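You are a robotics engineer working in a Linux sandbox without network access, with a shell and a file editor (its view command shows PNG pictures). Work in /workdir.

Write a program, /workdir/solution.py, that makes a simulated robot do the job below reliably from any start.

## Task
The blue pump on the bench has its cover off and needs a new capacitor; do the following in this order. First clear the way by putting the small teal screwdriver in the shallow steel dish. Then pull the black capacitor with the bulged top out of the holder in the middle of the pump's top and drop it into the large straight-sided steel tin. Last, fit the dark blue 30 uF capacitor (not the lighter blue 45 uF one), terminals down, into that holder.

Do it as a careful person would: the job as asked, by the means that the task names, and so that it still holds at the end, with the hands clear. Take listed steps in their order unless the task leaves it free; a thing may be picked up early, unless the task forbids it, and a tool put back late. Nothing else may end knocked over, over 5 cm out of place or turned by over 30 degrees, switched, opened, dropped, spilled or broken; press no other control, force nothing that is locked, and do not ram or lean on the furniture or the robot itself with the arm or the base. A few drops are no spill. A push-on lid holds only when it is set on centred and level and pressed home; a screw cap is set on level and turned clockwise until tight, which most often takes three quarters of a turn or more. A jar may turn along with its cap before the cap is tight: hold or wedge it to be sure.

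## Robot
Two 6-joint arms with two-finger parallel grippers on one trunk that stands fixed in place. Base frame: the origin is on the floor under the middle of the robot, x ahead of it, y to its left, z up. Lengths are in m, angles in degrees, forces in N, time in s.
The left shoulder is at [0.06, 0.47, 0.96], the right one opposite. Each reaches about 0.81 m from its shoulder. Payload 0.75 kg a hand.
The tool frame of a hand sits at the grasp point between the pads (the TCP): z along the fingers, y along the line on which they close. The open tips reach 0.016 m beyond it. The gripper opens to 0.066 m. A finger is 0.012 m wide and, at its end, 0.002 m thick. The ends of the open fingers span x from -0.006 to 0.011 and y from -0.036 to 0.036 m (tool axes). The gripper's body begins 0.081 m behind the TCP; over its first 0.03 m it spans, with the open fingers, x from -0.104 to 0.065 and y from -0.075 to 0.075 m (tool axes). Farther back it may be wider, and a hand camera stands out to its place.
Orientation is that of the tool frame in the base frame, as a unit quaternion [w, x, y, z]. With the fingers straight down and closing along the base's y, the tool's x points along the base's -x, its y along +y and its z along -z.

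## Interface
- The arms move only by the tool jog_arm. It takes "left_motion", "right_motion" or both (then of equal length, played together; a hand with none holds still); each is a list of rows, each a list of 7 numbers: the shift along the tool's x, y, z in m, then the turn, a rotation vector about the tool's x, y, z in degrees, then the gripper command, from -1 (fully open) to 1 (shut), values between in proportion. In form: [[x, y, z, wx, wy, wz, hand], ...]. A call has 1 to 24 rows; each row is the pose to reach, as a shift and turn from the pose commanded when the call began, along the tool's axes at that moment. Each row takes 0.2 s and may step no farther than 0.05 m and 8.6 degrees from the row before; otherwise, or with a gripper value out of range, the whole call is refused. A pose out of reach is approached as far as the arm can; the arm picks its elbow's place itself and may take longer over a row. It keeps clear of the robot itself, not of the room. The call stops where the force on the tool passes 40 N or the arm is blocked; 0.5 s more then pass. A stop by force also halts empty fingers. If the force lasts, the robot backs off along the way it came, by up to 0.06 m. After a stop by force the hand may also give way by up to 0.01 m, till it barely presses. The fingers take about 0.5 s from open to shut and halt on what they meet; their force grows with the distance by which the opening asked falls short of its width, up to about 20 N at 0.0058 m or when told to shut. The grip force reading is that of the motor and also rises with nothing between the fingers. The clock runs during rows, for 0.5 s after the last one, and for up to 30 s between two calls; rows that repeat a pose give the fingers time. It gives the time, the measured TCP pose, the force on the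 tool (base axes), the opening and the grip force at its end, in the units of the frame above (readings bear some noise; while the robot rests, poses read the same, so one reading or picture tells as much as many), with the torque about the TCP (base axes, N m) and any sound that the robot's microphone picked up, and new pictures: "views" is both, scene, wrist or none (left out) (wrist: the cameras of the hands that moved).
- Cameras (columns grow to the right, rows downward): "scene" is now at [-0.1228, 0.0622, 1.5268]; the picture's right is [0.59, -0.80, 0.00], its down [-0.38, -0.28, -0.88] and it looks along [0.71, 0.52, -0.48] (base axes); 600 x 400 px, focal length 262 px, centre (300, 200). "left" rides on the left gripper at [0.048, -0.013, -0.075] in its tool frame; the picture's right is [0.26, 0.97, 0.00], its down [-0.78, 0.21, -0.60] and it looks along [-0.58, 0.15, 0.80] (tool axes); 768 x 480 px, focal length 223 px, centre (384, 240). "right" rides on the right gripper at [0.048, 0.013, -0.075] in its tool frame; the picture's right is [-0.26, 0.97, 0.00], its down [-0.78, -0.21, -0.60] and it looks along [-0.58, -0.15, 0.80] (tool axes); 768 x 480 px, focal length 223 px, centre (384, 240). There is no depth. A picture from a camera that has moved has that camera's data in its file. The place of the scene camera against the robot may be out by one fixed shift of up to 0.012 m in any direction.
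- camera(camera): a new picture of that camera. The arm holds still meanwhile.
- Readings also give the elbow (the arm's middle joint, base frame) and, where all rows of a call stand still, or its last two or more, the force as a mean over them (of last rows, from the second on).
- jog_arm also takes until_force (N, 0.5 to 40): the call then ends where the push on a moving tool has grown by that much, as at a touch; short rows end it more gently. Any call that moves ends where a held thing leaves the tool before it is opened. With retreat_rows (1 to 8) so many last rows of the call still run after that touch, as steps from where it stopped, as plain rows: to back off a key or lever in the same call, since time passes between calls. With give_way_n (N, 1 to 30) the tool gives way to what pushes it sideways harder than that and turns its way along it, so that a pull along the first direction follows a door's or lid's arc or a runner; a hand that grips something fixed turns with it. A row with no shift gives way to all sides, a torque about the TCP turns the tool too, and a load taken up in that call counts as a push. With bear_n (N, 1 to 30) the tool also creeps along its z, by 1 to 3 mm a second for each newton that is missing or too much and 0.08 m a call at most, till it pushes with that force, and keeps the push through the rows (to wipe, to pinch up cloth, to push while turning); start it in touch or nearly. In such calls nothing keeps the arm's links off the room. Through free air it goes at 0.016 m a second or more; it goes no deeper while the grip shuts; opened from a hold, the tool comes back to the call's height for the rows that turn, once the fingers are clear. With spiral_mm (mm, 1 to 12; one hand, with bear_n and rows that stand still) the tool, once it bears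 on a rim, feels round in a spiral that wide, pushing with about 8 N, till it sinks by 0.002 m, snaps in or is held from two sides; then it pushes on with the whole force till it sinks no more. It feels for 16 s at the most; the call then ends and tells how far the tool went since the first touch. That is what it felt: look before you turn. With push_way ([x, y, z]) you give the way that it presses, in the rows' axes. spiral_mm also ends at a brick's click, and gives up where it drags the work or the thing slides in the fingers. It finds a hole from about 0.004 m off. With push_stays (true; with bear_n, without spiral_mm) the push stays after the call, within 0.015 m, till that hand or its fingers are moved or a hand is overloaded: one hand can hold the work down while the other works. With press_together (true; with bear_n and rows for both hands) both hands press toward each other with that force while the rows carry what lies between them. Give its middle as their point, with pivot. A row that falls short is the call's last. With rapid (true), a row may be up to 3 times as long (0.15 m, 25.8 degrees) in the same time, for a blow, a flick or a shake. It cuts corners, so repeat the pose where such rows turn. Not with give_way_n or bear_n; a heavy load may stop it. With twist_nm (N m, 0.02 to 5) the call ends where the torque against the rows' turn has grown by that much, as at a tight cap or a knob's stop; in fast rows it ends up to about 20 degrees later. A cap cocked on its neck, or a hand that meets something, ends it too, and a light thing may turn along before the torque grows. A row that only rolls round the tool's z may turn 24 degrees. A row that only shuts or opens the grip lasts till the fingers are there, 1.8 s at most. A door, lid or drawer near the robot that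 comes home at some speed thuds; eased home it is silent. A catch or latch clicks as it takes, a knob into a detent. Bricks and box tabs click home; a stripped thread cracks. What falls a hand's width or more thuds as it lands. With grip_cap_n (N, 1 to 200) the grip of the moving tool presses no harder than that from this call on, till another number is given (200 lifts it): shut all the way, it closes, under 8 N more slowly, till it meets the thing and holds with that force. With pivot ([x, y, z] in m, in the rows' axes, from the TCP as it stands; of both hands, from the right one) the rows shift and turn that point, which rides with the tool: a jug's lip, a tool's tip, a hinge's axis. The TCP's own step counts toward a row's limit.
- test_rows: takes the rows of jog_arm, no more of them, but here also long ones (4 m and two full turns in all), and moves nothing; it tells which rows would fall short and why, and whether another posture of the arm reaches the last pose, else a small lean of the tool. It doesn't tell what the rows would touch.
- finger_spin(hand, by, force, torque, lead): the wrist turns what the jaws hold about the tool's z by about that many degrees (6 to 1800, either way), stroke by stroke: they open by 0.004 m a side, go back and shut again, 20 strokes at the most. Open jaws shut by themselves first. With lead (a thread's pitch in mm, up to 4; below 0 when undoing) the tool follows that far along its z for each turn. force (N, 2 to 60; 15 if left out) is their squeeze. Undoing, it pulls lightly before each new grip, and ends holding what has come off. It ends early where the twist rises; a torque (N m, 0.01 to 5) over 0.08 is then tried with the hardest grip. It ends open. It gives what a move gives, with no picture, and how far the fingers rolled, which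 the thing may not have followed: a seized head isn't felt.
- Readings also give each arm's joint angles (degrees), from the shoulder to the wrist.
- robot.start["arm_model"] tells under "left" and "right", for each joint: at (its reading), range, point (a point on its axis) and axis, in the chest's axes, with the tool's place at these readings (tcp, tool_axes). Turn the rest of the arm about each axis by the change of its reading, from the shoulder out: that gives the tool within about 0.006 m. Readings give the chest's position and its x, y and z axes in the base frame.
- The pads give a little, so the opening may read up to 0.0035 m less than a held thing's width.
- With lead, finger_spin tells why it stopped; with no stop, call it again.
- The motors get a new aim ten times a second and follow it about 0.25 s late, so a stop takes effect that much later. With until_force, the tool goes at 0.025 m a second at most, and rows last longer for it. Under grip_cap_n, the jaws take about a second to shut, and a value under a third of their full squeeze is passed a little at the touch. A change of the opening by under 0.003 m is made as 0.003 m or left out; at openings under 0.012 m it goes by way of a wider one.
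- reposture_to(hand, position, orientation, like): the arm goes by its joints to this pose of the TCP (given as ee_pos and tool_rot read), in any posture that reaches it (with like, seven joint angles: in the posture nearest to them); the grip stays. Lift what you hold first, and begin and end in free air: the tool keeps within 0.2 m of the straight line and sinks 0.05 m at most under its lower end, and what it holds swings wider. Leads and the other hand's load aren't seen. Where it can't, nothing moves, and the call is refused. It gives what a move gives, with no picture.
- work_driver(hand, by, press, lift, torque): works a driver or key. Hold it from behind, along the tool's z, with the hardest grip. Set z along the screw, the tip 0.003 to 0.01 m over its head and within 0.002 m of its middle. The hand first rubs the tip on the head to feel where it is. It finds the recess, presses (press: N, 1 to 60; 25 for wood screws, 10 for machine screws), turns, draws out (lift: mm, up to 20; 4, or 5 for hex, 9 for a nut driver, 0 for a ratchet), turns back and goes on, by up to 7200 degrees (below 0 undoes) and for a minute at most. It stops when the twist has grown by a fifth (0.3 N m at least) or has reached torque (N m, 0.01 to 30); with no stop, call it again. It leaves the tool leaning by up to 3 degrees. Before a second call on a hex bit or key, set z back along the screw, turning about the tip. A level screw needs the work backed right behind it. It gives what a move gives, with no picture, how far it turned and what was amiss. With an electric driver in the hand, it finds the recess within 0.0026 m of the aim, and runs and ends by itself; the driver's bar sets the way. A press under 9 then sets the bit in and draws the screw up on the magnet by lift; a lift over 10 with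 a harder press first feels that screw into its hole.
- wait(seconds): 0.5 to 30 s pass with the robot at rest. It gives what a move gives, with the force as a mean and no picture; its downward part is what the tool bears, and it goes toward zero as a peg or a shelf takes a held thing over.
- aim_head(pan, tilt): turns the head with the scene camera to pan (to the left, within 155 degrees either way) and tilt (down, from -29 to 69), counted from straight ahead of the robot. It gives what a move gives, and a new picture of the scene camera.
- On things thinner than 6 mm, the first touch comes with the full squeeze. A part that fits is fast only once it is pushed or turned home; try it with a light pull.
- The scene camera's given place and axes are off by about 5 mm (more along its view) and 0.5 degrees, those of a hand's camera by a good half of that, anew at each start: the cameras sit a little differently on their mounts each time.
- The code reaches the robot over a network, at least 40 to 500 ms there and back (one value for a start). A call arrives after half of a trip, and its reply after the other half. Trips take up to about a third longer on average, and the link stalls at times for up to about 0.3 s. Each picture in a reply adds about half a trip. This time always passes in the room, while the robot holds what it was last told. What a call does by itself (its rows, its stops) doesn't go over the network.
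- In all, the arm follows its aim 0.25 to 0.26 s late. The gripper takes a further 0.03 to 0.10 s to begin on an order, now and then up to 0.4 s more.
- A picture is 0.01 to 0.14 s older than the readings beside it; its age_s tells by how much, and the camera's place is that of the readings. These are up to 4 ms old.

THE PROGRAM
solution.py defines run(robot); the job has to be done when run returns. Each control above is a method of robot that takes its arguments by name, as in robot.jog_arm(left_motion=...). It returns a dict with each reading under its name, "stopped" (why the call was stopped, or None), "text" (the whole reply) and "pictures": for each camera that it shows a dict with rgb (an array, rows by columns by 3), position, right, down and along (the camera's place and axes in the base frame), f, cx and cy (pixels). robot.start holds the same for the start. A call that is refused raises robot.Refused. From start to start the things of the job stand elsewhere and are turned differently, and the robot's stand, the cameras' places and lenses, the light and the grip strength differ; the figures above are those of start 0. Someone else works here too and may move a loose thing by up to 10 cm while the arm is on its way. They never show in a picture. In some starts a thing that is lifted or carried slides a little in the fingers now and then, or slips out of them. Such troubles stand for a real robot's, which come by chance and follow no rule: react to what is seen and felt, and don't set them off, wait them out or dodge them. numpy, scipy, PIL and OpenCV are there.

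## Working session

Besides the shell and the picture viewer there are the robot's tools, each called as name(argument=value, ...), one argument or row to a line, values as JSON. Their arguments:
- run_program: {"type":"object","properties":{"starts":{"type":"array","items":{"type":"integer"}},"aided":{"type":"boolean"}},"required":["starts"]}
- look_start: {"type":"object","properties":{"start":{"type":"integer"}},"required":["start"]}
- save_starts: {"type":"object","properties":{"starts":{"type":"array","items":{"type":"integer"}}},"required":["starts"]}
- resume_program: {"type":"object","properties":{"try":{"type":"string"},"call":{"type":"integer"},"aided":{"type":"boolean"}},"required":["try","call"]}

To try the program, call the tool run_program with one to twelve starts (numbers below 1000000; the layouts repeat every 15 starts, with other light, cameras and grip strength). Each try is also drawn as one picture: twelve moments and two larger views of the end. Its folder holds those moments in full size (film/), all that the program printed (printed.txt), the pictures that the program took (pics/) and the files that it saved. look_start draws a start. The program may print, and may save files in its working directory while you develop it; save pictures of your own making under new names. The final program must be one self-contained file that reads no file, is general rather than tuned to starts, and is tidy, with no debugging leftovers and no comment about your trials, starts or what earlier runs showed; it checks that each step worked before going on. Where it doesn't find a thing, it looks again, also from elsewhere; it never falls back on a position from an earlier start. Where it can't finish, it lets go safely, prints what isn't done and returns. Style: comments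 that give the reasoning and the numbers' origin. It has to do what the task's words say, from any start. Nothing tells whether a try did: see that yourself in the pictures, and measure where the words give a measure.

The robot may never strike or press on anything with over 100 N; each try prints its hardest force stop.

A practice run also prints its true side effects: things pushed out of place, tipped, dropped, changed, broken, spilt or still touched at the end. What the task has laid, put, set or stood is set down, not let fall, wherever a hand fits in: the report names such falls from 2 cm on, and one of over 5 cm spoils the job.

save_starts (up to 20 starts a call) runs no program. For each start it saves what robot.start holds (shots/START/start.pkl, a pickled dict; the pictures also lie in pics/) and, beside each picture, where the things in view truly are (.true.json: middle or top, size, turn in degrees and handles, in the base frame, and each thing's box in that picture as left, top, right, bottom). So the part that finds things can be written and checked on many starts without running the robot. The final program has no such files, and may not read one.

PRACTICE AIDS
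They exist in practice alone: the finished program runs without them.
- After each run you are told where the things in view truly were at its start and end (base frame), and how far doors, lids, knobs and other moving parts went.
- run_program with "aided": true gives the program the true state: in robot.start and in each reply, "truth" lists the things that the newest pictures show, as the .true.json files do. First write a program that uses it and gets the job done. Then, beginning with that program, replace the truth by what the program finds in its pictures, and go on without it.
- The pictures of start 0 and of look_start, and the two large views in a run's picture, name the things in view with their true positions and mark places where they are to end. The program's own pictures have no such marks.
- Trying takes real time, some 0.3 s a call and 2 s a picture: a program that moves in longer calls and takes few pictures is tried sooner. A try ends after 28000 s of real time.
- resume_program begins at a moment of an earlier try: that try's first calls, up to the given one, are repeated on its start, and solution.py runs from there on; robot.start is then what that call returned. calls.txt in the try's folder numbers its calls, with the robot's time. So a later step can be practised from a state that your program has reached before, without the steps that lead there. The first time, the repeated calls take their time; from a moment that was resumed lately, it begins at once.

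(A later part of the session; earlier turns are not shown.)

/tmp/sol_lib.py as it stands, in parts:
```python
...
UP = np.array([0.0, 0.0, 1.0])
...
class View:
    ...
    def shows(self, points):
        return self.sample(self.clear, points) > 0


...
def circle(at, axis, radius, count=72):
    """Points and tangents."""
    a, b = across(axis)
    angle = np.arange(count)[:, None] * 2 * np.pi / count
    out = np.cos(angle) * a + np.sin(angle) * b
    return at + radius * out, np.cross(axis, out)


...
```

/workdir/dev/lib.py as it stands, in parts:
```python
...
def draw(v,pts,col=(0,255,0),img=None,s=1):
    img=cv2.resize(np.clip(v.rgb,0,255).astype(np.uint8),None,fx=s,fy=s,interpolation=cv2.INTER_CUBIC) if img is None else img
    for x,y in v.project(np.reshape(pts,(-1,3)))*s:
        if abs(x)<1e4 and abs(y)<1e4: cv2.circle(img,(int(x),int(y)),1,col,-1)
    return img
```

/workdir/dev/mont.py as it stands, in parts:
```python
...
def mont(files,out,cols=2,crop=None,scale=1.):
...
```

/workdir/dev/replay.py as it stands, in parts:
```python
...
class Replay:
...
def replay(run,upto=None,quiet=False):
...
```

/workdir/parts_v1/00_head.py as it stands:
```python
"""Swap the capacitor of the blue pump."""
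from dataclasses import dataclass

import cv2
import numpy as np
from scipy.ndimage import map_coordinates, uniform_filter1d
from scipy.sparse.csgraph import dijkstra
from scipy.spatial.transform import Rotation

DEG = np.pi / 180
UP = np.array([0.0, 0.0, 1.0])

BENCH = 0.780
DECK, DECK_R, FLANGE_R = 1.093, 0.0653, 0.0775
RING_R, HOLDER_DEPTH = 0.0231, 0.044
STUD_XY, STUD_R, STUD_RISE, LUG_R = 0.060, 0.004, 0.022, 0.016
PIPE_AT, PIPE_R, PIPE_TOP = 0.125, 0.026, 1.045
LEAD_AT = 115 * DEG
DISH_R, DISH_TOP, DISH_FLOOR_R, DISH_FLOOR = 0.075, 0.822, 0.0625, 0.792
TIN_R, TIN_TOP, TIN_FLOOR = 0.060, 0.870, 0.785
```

View /workdir/pics/m.png

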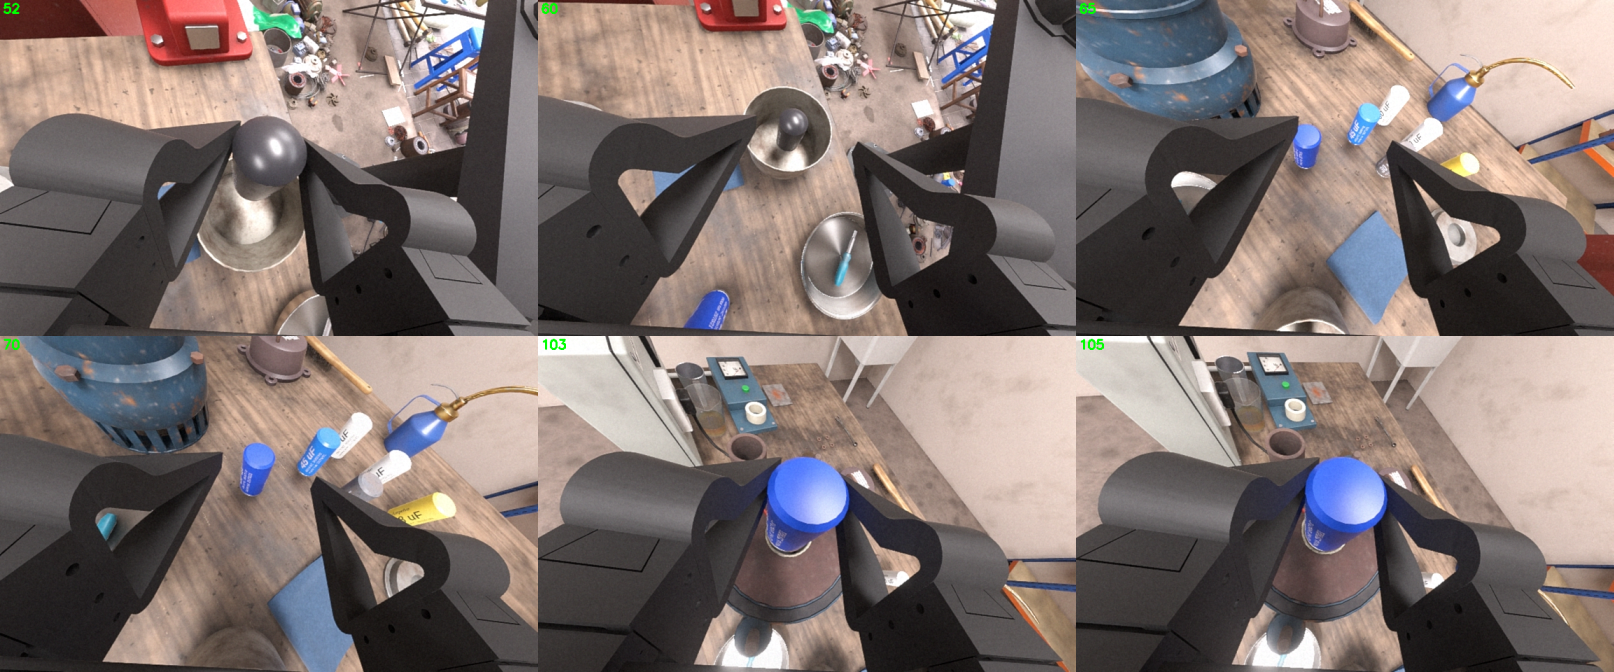

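```bash
cd /workdir && grep -E '^(9[5-9]|10[0-9]) deck' runs/016_start7/trace.txt; cat > dev/fits.py <<'E'
"""Replays a run and draws every ring fit made at the given calls."""
from dev.replay import *
def fits(run,calls,crop=(180,60,600,480),cols=4,scale=1.,extra=None):
    ims=[]; real=sol_lib.snap; state={}
    def spy(view,pose,edges_of,*a):
        o=real(view,pose,edges_of,*a); i=state['r'].i
        if i in calls:
            if not ims or state.get('i')!=i:
                a=np.clip(view.rgb,0,255).astype(np.uint8); cv2.putText(a,str(i),(crop[0]+4,crop[1]+18),0,.6,(0,255,0),2); ims.append(a); state['i']=i
            for e in edges_of(o.at,o.axis): draw(view,e.points[view.shows(e.points)],(0,255,0),ims[-1])
            if extra: draw(view,extra,(255,0,0),ims[-1])
        return o
    sol_lib.snap=spy; init=Replay.__init__
    def ini(s,*a): init(s,*a); state['r']=s
    Replay.__init__=ini
    try: job,r=replay(run,max(calls),quiet=True)
    finally: sol_lib.snap=real; Replay.__init__=init
    mont(ims,'/workdir/pics/m.png',cols=cols,crop=crop,scale=scale); return job
E
python3 - <<'E'
from dev.fits import *
T=circle(np.array([.604,.417,.87]),UP,.06)[0]; T2=circle(np.array([.598,.505,.872]),UP,.06,24)[0]
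fits('runs/016_start7',[50,52,60,65,70,80,103,105],extra=list(np.r_[T,T2]))
E
```

```text
95 deck 0.30 0.54 [0.3818 0.7776 1.1091] [-0.0059 0.0088 0.9999]
97 deck 0.39 0.89 [0.3847 0.7799 1.0847] [-0.0199 0.0031 0.9998]
99 deck 0.41 0.91 [0.3832 0.7798 1.0921] [-0.0074 0.0099 0.9999]
102 deck 0.39 0.91 [0.3822 0.7805 1.0935] [-0.0049 0.0035 1.0000]
103 deck 0.38 0.91 [0.3819 0.7808 1.0927] [-0.0020 0.0030 1.0000]
105 deck 0.27 0.50 [0.3769 0.7834 1.1111] [-0.0044 -0.0297 0.9995]
107 deck 0.39 0.78 [0.3817 0.7779 1.0744] [0.0278 0.0156 0.9995]
109 deck 0.50 0.79 [0.3827 0.7791 1.0924] [0.0067 0.0056 1.0000]
Trying again, as the left arm was stopped in row 3 (left hand): the force on the tool passed its limit at 46 N (the readings are from after the stop); the commanded pose is now the measured one.
ended End('end of log at jog_arm')
```

View /workdir/pics/m.png

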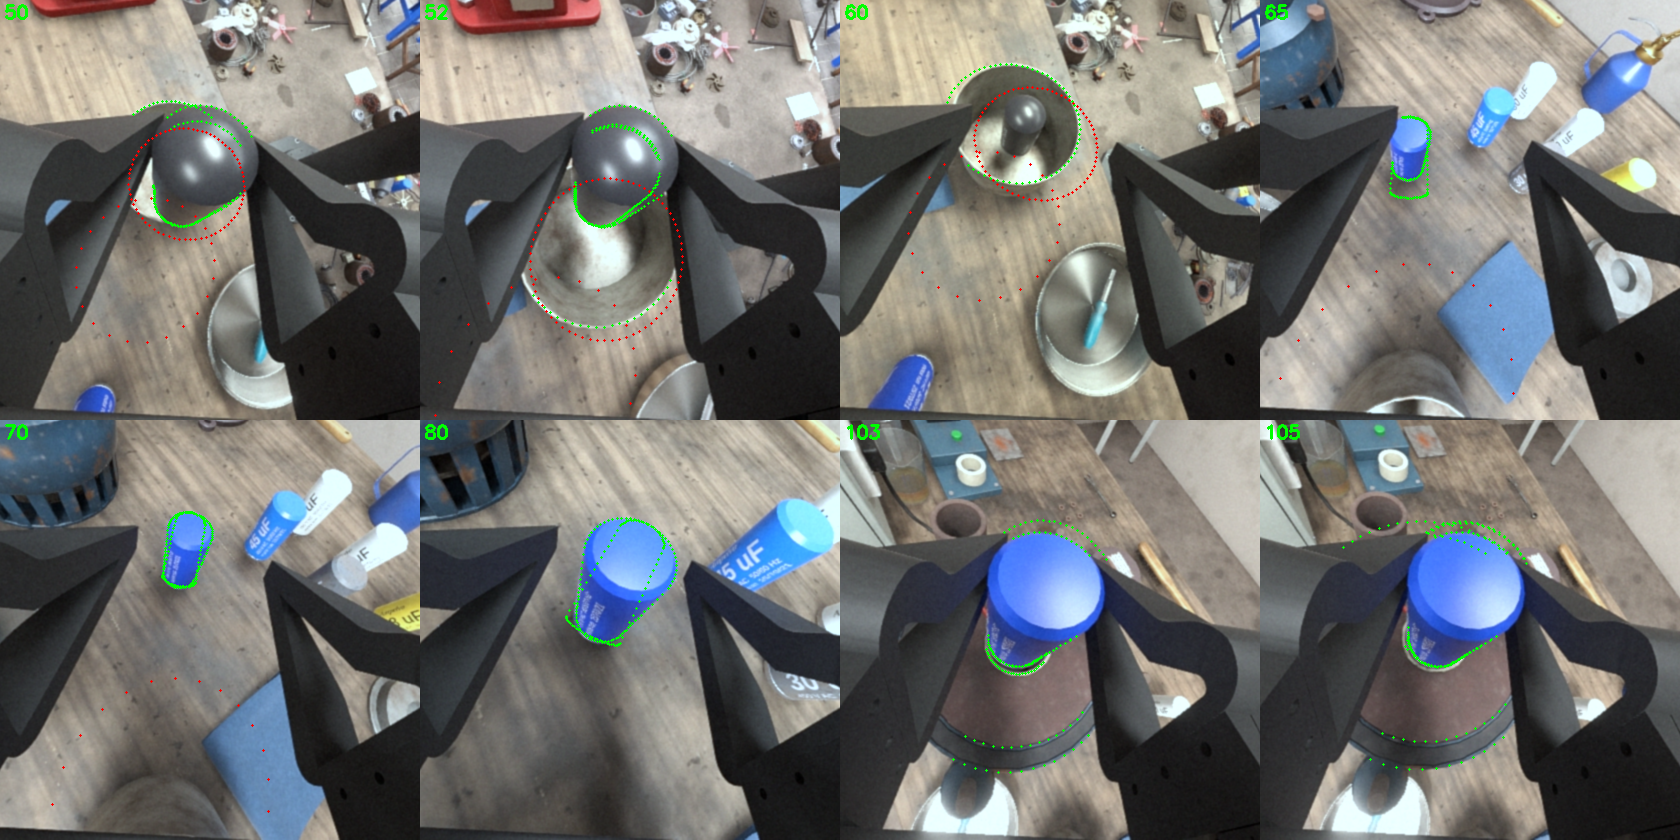

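```bash
cd /workdir && wc -l parts/*.py && cat parts/00_head.py parts/10_geom.py parts/20_arm.py
```

```text
   30 parts/00_head.py
   68 parts/10_geom.py
  215 parts/20_arm.py
   97 parts/30_plan.py
  136 parts/40_view.py
  262 parts/50_find.py
  108 parts/60_moves.py
  595 parts/70_job.py
 1511 total
"""Clear the top of the blue pump, and swap its bulged capacitor for the 30 uF one.

The head camera finds the pump, the dish, the tin and the new capacitor roughly. As the hands lie
millimetres and degrees from where they are read, every grasp and every delivery is then measured
again in the picture of the hand that does it. Lengths are in metres and angles in radians.
"""
from contextlib import suppress
from dataclasses import dataclass, field

import cv2
import numpy as np
from scipy.ndimage import map_coordinates, uniform_filter1d
from scipy.sparse.csgraph import dijkstra
from scipy.spatial.transform import Rotation

DEG = np.pi / 180
UP = np.array([0.0, 0.0, 1.0])

# Sizes of the things, and heights above the floor as they stand on the bench. They were measured
# by fitting circles to close pictures. No place or heading is assumed.
BENCH = 0.780
# The deck is the pump's brown top. A dark flange runs round it, a white ring round its holder.
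DECK, DECK_R, FLANGE_R = 1.093, 0.0653, 0.0775
RING_R, HOLDER_DEPTH = 0.0231, 0.044
STUD_XY, STUD_R, STUD_RISE, LUG_R = 0.060, 0.004, 0.022, 0.016
PIPE_AT, PIPE_R, PIPE_TOP = 0.125, 0.026, 1.045
# Where the red lead lies on the deck, counted from the pump's back.
LEAD_AT = 115 * DEG
DISH_R, DISH_TOP, DISH_FLOOR_R, DISH_FLOOR = 0.075, 0.822, 0.0625, 0.792
TIN_R, TIN_TOP, TIN_FLOOR = 0.060, 0.870, 0.785


# ---------------------------------------------------------------- geometry

def unit(v):
    return v / np.linalg.norm(v, axis=-1, keepdims=True)


def turn(rotvec):
    return Rotation.from_rotvec(rotvec).as_matrix()


def turn_of(matrix):
    return Rotation.from_matrix(matrix).as_rotvec()


def about(angle, i, j):
    """The rotation that turns axis i toward axis j; one for each of the angles."""
    R = np.zeros(np.shape(angle) + (3, 3)) + np.eye(3)
    R[..., i, i] = R[..., j, j] = np.cos(angle)
    R[..., j, i], R[..., i, j] = np.sin(angle), -np.sin(angle)
    return R


def about_y(angle):
    return about(angle, 2, 0)


def about_z(angle):
    return about(angle, 0, 1)


def aim(yaw, pitch):
    """Tool axes for fingers that point along yaw and dip by pitch, with the camera on top."""
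    return about_z(yaw) @ about_y(np.pi / 2 + pitch) @ about_z(np.pi)


def tilt_to(axis, start=UP):
    """The shortest rotation that takes `start` to `axis`."""
    normal = np.cross(start, axis)
    return turn(normal / max(np.linalg.norm(normal), 1e-9) * np.arctan2(np.linalg.norm(normal), start @ axis))


def level(angle):
    return np.stack([np.cos(angle), np.sin(angle), np.zeros_like(angle)], -1)


def bearing(v):
    return np.arctan2(v[..., 1], v[..., 0])


def at_height(p, z):
    return np.array([p[0], p[1], z])


def beads(a, b, radius, count):
    """Spheres (x, y, z, r) strung from a to b."""
    return np.c_[np.linspace(a, b, count), np.full(count, radius)]


def placed(spheres, p, R):
    """Spheres given in the frame (p, R), in the base frame."""
    return np.c_[p + spheres[:, :3] @ R.T, spheres[:, 3]]


def apart(a, b):
    """Distance as seen from above."""
    return np.linalg.norm((a - b)[..., :2], axis=-1)


# ---------------------------------------------------------------- the arms

FULL_OPENING = 0.066


class Trouble(Exception):
    """A step did not go as planned; the job looks again and decides anew."""


class Arm:
    """Kinematics, shape and motion of one arm. A posture q is six joint angles in radians."""

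    # Half the width of each joint's friction band: a command that turns round has to cross it
    # before the joint follows. Measured by stepping each joint to and fro, and set a little
    # low, as falling short is mended by the next small step while overshooting is not.
    PLAY = np.array([0.13, 0.92, 0.43, 0.12, 0.20, 0.08]) * DEG
    JOINTS = [0, 1, 3, 4, 5, 6]
    # All joints but the last roll at rest: straight ahead, with the hand well above the pump's top.
    REST = np.array([0, -20, 90, 0, 70]) * DEG

    def __init__(self, robot, side):
        self.robot, self.side = robot, side
        model = robot.start["arm_model"][side]
        points = np.array(model["point"])
        self.shoulder = points[1] + robot.start["chest position"]
        self.upper = np.linalg.norm(points[3] - points[1])
        self.fore = np.linalg.norm(points[5] - points[3])
        self.wrist = np.linalg.norm(model["tcp"] - points[5])
        # The elbow sits 0.06 m ahead of the 0.3 m upper arm's line.
        self.crank = np.arctan2(0.06, 0.3)
        roll = np.sign(model["axis"][0][2])
        self.signs = np.array([roll, 1, 1, roll, 1, roll])
        # Elbow and wrist always keep some bend: straight, they would not follow a planned path.
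        self.limits = (np.array(model["range"])[self.JOINTS] + [3, -3]) * DEG
        self.limits[[2, 4], 0] = self.crank + 12 * DEG, 10 * DEG
        # How the hand is truly turned (in tool axes) and raised against its reading. Both change
        # with the posture and are learnt anew from each picture of a level thing of known height.
        self.skew, self.rise = np.eye(3), np.zeros(3)
        self.play = np.zeros(6)
        self.opening = FULL_OPENING
        self.read(robot.start)

    def read(self, reply):
        w, x, y, z = reply[self.side + "_tool_rot"]
        self.width = reply[self.side + "_gripper_width"]
        self.q = np.array(reply[self.side + "_joint angles"])[self.JOINTS] * self.signs * DEG
        self.read_p = np.array(reply[self.side + "_ee_pos"])
        self.read_R = Rotation.from_quat([x, y, z, w]).as_matrix()
        # The pose reading is finer than the joint readings, except near a straight wrist.
        finer = self.solve(self.p, self.R)
        if finer is not None and np.abs(finer - self.q).max() < 2 * DEG:
            self.q = finer

    @property
    def p(self):
        return self.read_p + self.rise

    @property
    def R(self):
        return self.read_R @ self.skew

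    # -- kinematics

    def frames(self, q):
        """Elbow, wrist, TCP and tool axes, as they would be read."""
        base = about_z(q[0])
        elbow = self.shoulder + base @ about_y(q[1] + self.crank)[:, 2] * self.upper
        fore = base @ about_y(q[1] + q[2])
        wrist = elbow + fore[:, 2] * self.fore
        R = fore @ about_z(q[3]) @ about_y(q[4]) @ about_z(q[5])
        return elbow, wrist, wrist + R[:, 2] * self.wrist, R

    def pose(self, q):
        p, R = self.frames(q)[2:]
        return p + self.rise, R @ self.skew

    def postures(self, p, R):
        """The elbow-up posture for each of the poses; NaN where one is out of reach."""
        R = R @ self.skew.T
        w = p - self.rise - R[..., 2] * self.wrist - self.shoulder
        d = np.clip(np.linalg.norm(w, axis=-1), 0.05, self.upper + self.fore - 1e-6)
        lean = np.arctan2(np.hypot(w[..., 0], w[..., 1]), w[..., 2])
        unequal = self.upper ** 2 - self.fore ** 2
        upper = lean - np.arccos((d * d + unequal) / (2 * self.upper * d)) - self.crank
        fore = lean + np.arccos((d * d - unequal) / (2 * self.fore * d))
        M = about_y(-fore) @ about_z(-bearing(w)) @ R
        q = np.stack([bearing(w), upper, fore - upper, bearing(M[..., 2]),
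                      np.arccos(np.clip(M[..., 2, 2], -1, 1)), np.arctan2(M[..., 2, 1], -M[..., 2, 0])], -1)
        return np.where(((q > self.limits[:, 0]) & (q < self.limits[:, 1])).all(-1, keepdims=True), q, np.nan)

    def solve(self, p, R):
        q = self.postures(p, R)
        return None if np.isnan(q[0]) else q

    def at_rest(self):
        return np.abs(self.q - self.rest())[:3].max() < 6 * DEG

    def rest(self):
        return np.r_[self.REST, self.q[5]]

    def strain(self, q):
        """0 in an easy posture, rising to 1 for each joint that nears a limit."""
        room = np.minimum(q - self.limits[:, 0], self.limits[:, 1] - q)
        return (np.maximum(1 - room / (np.array([10, 10, 35, 20, 25, 15]) * DEG), 0) ** 2).sum(-1)

    # -- shape

    def fingers(self, opening, count=6):
        """Spheres that cover the fingers, in tool axes (outlines taken from side views of them)."""
        parts = []
        for side in (1, -1):
            for t in np.linspace(0, 1, count):
                r = 0.003 + 0.009 * t
                y, z = side * (opening / 2 + r + 0.005 * t), 0.013 - 0.068 * t
                parts.append(beads([0.007 + 0.006 * t, y, z], [-0.019 * t, y, z], r, 2))
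        return np.vstack(parts)

    def hand(self, opening):
        """The fingers, the camera on top, their rail, the body, and the bracket underneath."""
        cube = 0.014 * self.signs[0]
        return np.vstack([self.fingers(opening, 9),
                          beads([0.053, cube, -0.082], [0.02, cube, -0.086], 0.012, 3),
                          beads([-0.004, -opening / 2 - 0.01, -0.074], [-0.004, opening / 2 + 0.01, -0.074], 0.02, 2),
                          beads([-0.015, -0.058, -0.097], [-0.015, 0.058, -0.097], 0.018, 7),
                          beads([0.007, -0.058, -0.097], [0.007, 0.058, -0.097], 0.018, 7),
                          beads([-0.01, 0, -0.12], [-0.01, 0, -0.19], 0.036, 3),
                          beads([-0.055, 0, -0.128], [-0.082, 0, -0.12], 0.032, 2)])

    def body(self, q, shape):
        """Spheres given in tool axes, and those of the forearm, in the base frame."""
        elbow, wrist, p, R = self.frames(q)
        return placed(shape, p + self.rise, R @ self.skew), beads(elbow, wrist, 0.035, 8)

    # -- motion

    def follow(self, path, speed=0.04):
        """Play a path of postures, with at most `speed` metres and 6 degrees a row."""
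        knots, goals = [self.q] + list(path), []
        for a, b in zip(knots, knots[1:]):
            probe = [self.pose(q) for q in np.linspace(a, b, 5)]
            span = max(max(np.linalg.norm(p1 - p0) / speed, np.linalg.norm(turn_of(R1 @ R0.T)) / (6 * DEG))
                       for (p0, R0), (p1, R1) in zip(probe, probe[1:]))
            goals += list(np.linspace(a, b, int(max(4 * span, np.abs(b - a).max() / (9 * DEG))) + 2)[1:])
        for first in range(0, len(goals), 18):
            self.send(goals[first:first + 18])

    def send(self, goals, **options):
        """One call. Each joint's command leads by its friction band in the way that it turns."""
        start = previous = self.q
        p0, R0 = self.frames(start + self.play)[2:]
        grip = float(np.clip(1 - 2 * self.opening / FULL_OPENING, -1, 1))
        play, rows, last = self.play.copy(), [], np.zeros(6)
        for q in goals:
            turning = np.abs(q - previous) > 0.03 * DEG
            play[turning] = (np.sign(q - previous) * self.PLAY)[turning]
            previous = np.where(turning, q, previous)
            p, R = self.frames(q + play)[2:]
            row = np.r_[R0.T @ (p - p0), turn_of(R0.T @ R) / DEG]
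            # The interface takes 0.05 m and 8.6 degrees a row.
            parts = int(max(np.linalg.norm((row - last)[:3]) / 0.049, np.linalg.norm((row - last)[3:]) / 8.3)) + 1
            rows += [[*map(float, step), grip] for step in np.linspace(last, row, parts + 1)[1:]]
            last = row
        try:
            reply = self.robot.jog_arm(**{self.side + "_motion": rows[:24]}, **options)
        except self.robot.Refused as refusal:
            raise Trouble(f"a move was refused: {refusal}") from refusal
        self.read(reply)
        followed = (np.abs(self.q - start) > 0.25 * DEG) & (play * (self.q - start) > 0)
        self.play = np.where(followed, play, np.clip(play + goals[-1] - self.q, -self.PLAY, self.PLAY))
        if reply["stopped"]:
            self.play[:] = 0
            raise Trouble(f"the {self.side} arm was {reply['stopped']}")

    def slide(self, p, R=None, speed=0.012):
        """Take the TCP straight to a pose near by."""
        p0, R0 = self.p, self.R
        swing = np.zeros(3) if R is None else turn_of(R @ R0.T)
        count = int(max(np.linalg.norm(p - p0) / 0.012, np.linalg.norm(swing) / (4 * DEG))) + 1
        path = [self.solve(p0 + s * (p - p0), turn(s * swing) @ R0) for s in np.arange(1, count + 1) / count]
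        if any(q is None for q in path) or np.abs(np.diff([self.q, *path], axis=0)).max() > 40 * DEG:
            raise Trouble("a pose is out of reach")
        self.follow(path, speed)

    def settle(self, p, R, within=0.0015, tries=5):
        """Slide to a pose, and again until the reading is there."""
        for _ in range(tries):
            if np.linalg.norm(self.p - p) < within and np.linalg.norm(turn_of(R @ self.R.T)) < 1.2 * DEG:
                return
            self.slide(p, R)

    def nudge(self, point, axis, goal):
        """Take a point that rides with the tool a few millimetres to `goal`, keeping `axis` about
        upright. A joint with a wide friction band lands badly when it turns round, so the others
        stand in for it: half a millimetre off counts like two degrees of lean."""
        def miss(q):
            p, R = self.pose(q)
            return np.r_[(p + R @ point - goal) / 0.0005, (R @ axis)[:2] / (2 * DEG)]

        slopes = np.array([miss(self.q + step) - miss(self.q) for step in 1e-4 * np.eye(6)]).T / 1e-4
        weights = np.full(6, 1 / (10 * DEG))
        for _ in range(3):
            step = np.linalg.solve(slopes.T @ slopes + np.diag(weights ** 2), -slopes.T @ miss(self.q))
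            weights = np.where(step * self.play < 0.5 * self.PLAY * np.abs(step), (self.PLAY / (0.45 * DEG)) ** 3 / DEG, weights)
        step = np.where(np.abs(step) > 0.15 * self.PLAY, step, 0)
        self.send([self.q + step / 2, self.q + step])

    def press(self, seconds, force):
        """Creep straight down until the hand bears on something with that force."""
        self.send([self.q] * int(seconds / 0.2), bear_n=force, push_way=[float(v) for v in -UP @ self.read_R])

    def grip(self, opening):
        self.opening = opening
        self.send([self.q] * 4)
```

```bash
cd /workdir && cat parts/30_plan.py parts/40_view.py
```

```text
# ---------------------------------------------------------------- keeping clear

def post(at, radius, top, foot=0.0, hollow=False):
    """An upright cylinder; a hollow one is only its wall."""
    return [at[0], at[1], radius, top, foot, float(hollow)]


def pump_posts(deck, yaw):
    """The motor, its foot, four lugs with their studs, and the outlet with its flange."""
    posts = [post(deck, FLANGE_R, deck[2]), post(deck, 0.093, 0.90)]
    for k in range(4):
        stud = deck + level(yaw + (k + 0.5) * np.pi / 2) * STUD_XY * 2 ** 0.5
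        posts += [post(stud, LUG_R, deck[2] - 0.002, deck[2] - 0.03), post(stud, STUD_R, deck[2] + STUD_RISE, deck[2])]
    pipe = deck + level(yaw + np.pi / 2) * PIPE_AT
    return posts + [post(pipe, PIPE_R, PIPE_TOP), post(pipe, 0.048, 0.94)]


@dataclass
class Room:
    """What there is to keep clear of. Only round the job's own `sites`, and hardly farther `back`
    than they, is the bench taken to be free; elsewhere the hand stays above the tallest thing on
    it, the 1.07 m switch box."""
    posts: list
    sites: np.ndarray
    back: np.ndarray
    floor: float = BENCH

    def gap(self, spheres):
        """The least distance of any sphere from the posts, the bench and the robot's own table."""
        x, y, z, r = spheres.T
        px, py, radius, top, foot, hollow = np.array(self.posts).T
        side = np.hypot(x[:, None] - px, y[:, None] - py) - radius
        side, over = np.where(hollow > 0, np.abs(side), side), np.maximum(z[:, None] - top, foot - z[:, None])
        away = np.hypot(np.maximum(side, 0), np.maximum(over, 0)) + np.minimum(np.maximum(side, over), 0)
        return (np.minimum(away.min(1), z - np.where(x < 0.21, 0.85, self.floor)) - r).min()

    def clearance(self, arm, q, shape):
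        hand, forearm = arm.body(q, shape)
        inside = np.minimum(0.31 - apart(hand[:, None, :3], self.sites).min(1),
                            (self.sites @ self.back).max() + 0.07 - hand[:, :3] @ self.back)
        unknown = (np.maximum(inside, hand[:, 2] - 1.08) - hand[:, 3]).min()
        return min(self.gap(np.vstack([hand, forearm])), unknown)


# Roughly how far a radian of each joint takes the hand; the roll counts as it swings the load.
SWEEP = np.array([0.5, 0.5, 0.35, 0.1, 0.2, 0.08])


def route(arm, goal, room, shape):
    """A path of postures to `goal` that keeps 3.5 cm clear, or near its ends as much as they do.
    It is first sought by way of stations above and behind both ends, then among scattered ones."""
    ends = np.array([arm.q, goal])
    gaps = np.array([room.clearance(arm, q, shape) for q in ends])
    stations = []
    for q in ends:
        p, R = arm.pose(q)
        stations.append(np.r_[q[0], arm.REST[1:3], q[3], max(q[4], 45 * DEG), q[5]])
        stations += [arm.solve(p + way, R) for up in (0, 0.05, 0.12, 0.22, 0.32)
                     for way in (up * UP, up * UP - 0.06 * R[:, 2], up * UP - 0.13 * level(q[0]))]
    stations = [q for q in stations if q is not None]
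    random = np.random.default_rng(0)
    for growth in (0.15, 0.1, 0.05, 0.0):
        def free(q):
            # The margin grows with the distance from a tight end, as does the arm's straying.
            away = np.linalg.norm((q - ends) * SWEEP, axis=1)
            return room.clearance(arm, q, shape) > min(0.038, *(gaps + growth * away)) - 0.004

        way = shortest_way(np.array([*ends, *filter(free, stations)]), free)
        if way is not None:
            return way
        scatter = random.normal(size=(40, 6)) * np.array([10, 15, 15, 10, 15, 15]) * DEG
        stations += list(np.clip(random.choice(stations, 40) + scatter, *arm.limits.T))
    raise Trouble("there is no free way for the arm")


def shortest_way(nodes, free):
    """From the first posture to the second. A link is only tested once a shortest way uses it."""
    lengths = np.linalg.norm((nodes[:, None] - nodes) * SWEEP, axis=-1) + 0.02
    tested = set()
    for _ in range(400):
        distance, before = dijkstra(lengths, indices=1, return_predecessors=True)
        if np.isinf(distance[0]):
            break
        way = [0]
        while way[-1] != 1:
            way.append(before[way[-1]])
        for a, b in zip(way, way[1:]):
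            between = np.linspace(nodes[a], nodes[b], int(lengths[a, b] / 0.012) + 3)[1:-1]
            if (a, b) not in tested and not all(map(free, between)):
                lengths[a, b] = lengths[b, a] = np.inf
                break
            tested.add((a, b))
        else:
            return nodes[way[1:]]
    return None


# ---------------------------------------------------------------- pictures

class View:
    """One picture with its camera, and the spheres that are known to block its sight."""

    def __init__(self, picture, blockers=(), arm=None):
        self.eye = np.array(picture["position"], float)
        self.axes = np.array([picture["right"], picture["down"], picture["along"]], float)
        self.f, self.middle = picture["f"], np.array([picture["cx"], picture["cy"]])
        self.rgb = cv2.GaussianBlur(np.asarray(picture["rgb"], np.float32), (0, 0), 0.7)
        self.arm = arm
        if arm:
            self.mount = (self.eye - arm.read_p) @ arm.read_R, self.axes @ arm.read_R
            self.ride(arm.p, arm.R)
            # The grey fingers fill most of the lowest rows, and so give the colour cast away.
            low = self.rgb[-70:].reshape(-1, 3)
            grey = low[low.sum(1) <= np.percentile(low.sum(1), 70)].mean(0) + 1
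            self.rgb *= grey.mean() / grey
        r, g, b = self.rgb.transpose(2, 0, 1)
        # Ratios to the brightness take out shading; the 30 keeps noise in dark parts small.
        total = r + g + b + 30
        self.light = np.log(total)
        self.red = (r - b) / total
        self.blue, self.dark = -self.red, -self.light
        self.navy, self.teal = (b - g) / total, (g - r) / total
        self.pixels = np.stack(np.meshgrid(np.arange(r.shape[1]), np.arange(r.shape[0])), -1) + 0.5
        self.clear = np.pad(np.ones((r.shape[0] - 6, r.shape[1] - 6), np.uint8), 3)
        self.hide(blockers)

    def hide(self, spheres):
        """Leave out all that the given spheres cover."""
        rays = self.rays(self.pixels[1::2, 1::2])
        free = np.ones(rays.shape[:2], bool)
        for *centre, radius in spheres:
            offset = centre - self.eye
            free &= rays @ offset < np.sqrt(max(offset @ offset - radius ** 2, 0))
        self.clear = self.clear & cv2.resize(free.astype(np.uint8), self.clear.shape[::-1])

    def ride(self, p, R):
        """Put a camera whose place is given in a hand's tool frame where that hand is."""
        eye, axes = self.mount
        self.eye, self.axes = p + R @ eye, axes @ R.T

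    def project(self, points):
        seen = (points - self.eye) @ self.axes.T
        return seen[..., :2] / np.maximum(seen[..., 2:], 1e-4) * self.f + self.middle

    def rays(self, pixels):
        flat = (pixels - self.middle) / self.f
        return unit(np.concatenate([flat, np.ones_like(flat[..., :1])], -1) @ self.axes)

    def on_level(self, pixels, z):
        rays = self.rays(pixels)
        return self.eye + rays * (z - self.eye[2]) / np.minimum(rays[..., 2:], -0.05)

    def sample(self, image, points):
        """The image's values where points of the room appear."""
        at = self.project(points) - 0.5
        return map_coordinates(image, [at[..., 1], at[..., 0]], order=1, mode="nearest")

    def shows(self, points):
        return self.sample(self.clear, points) > 0


@dataclass
class Pose:
    """Place of a round thing: a point on its axis, and the axis."""
    at: np.ndarray
    axis: np.ndarray
    fit: float = 0.0


@dataclass
class Edge:
    """Points on an outline, the outline's direction there, and what marks it in a picture:
    a step down by `contrast` on the way out, or a bright line."""
    points: np.ndarray
    tangents: np.ndarray
    inside: np.ndarray
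    image: np.ndarray
    contrast: float
    line: bool = False


def across(axis, hint=(0.3, 0.5, 0.8)):
    a = unit(hint - axis * (axis @ hint))
    return a, np.cross(axis, a)


def circle(at, axis, radius, count=72):
    """Points and tangents."""
    a, b = across(axis)
    angle = np.arange(count)[:, None] * 2 * np.pi / count
    out = np.cos(angle) * a + np.sin(angle) * b
    return at + radius * out, np.cross(axis, out)


def snap(view, pose, edges_of, reaches, sway):
    """Move a pose until its edges lie on the picture's. Each round looks `reach` pixels to both
    sides of every edge point and solves for a shift and a tilt by robust least squares; `sway`
    is the tilt (radians) that counts like one pixel of misfit. fit is the share of points met."""
    at, axis, fit = pose.at, pose.axis, 0.0
    for reach in reaches:
        rows, gaps, weights, count = [], [], [], 0
        for edge in edges_of(at, axis):
            seen = view.shows(edge.points)
            points, sight = edge.points[seen], edge.points[seen] - view.eye
            out = unit(np.cross(edge.tangents[seen], sight))
            out *= np.sign(((points - edge.inside) * out).sum(1, keepdims=True))
            pixel = np.linalg.norm(sight, axis=1, keepdims=True) / view.f
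            steps = np.arange(-reach - 3, reach + 3.01, 0.5)
            profile = view.sample(edge.image, points[:, None] + (out * pixel)[:, None] * steps[:, None])
            if edge.line:
                signal = profile[:, 5:-5] - (profile[:, :-10] + profile[:, 10:]) / 2
            else:
                signal = profile[:, 3:-7] - profile[:, 7:-3]
            best = signal[:, 1:-1].argmax(1) + 1
            low, top, high = (signal[np.arange(len(best)), best + k] for k in (-1, 0, 1))
            gaps.append(steps[best + 5] + np.clip((high - low) / (4 * (2 * top - low - high) + 1e-9), -0.25, 0.25))
            weights.append(np.clip(top / edge.contrast, 0, 1) ** 2 * (top >= np.maximum(low, high)))
            rows.append(np.c_[out, np.cross(points - at, out)] / pixel)
            count += len(points)
        if count < 12:
            return Pose(pose.at, pose.axis, 0.0)
        rows, gaps, weights = np.vstack(rows), np.concatenate(gaps), np.concatenate(weights)
        stiff = np.diag([1 / 0.02 ** 2] * 3 + [1 / sway ** 2] * 3)
        back = np.r_[pose.at - at, np.cross(axis, pose.axis)]
        step = np.zeros(6)
        for spread in np.geomspace(reach, max(reach / 6, 0.6), 6):
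            w = weights / (1 + ((gaps - rows @ step) / spread) ** 2) ** 2
            step = np.linalg.solve(rows.T @ (rows * w[:, None]) + stiff, rows.T @ (w * gaps) + stiff @ back)
        fit = (weights * (np.abs(gaps - rows @ step) < 1.5)).sum() / count
        at, axis = at + step[:3], turn(step[3:]) @ axis
    return Pose(at, axis, fit)
```

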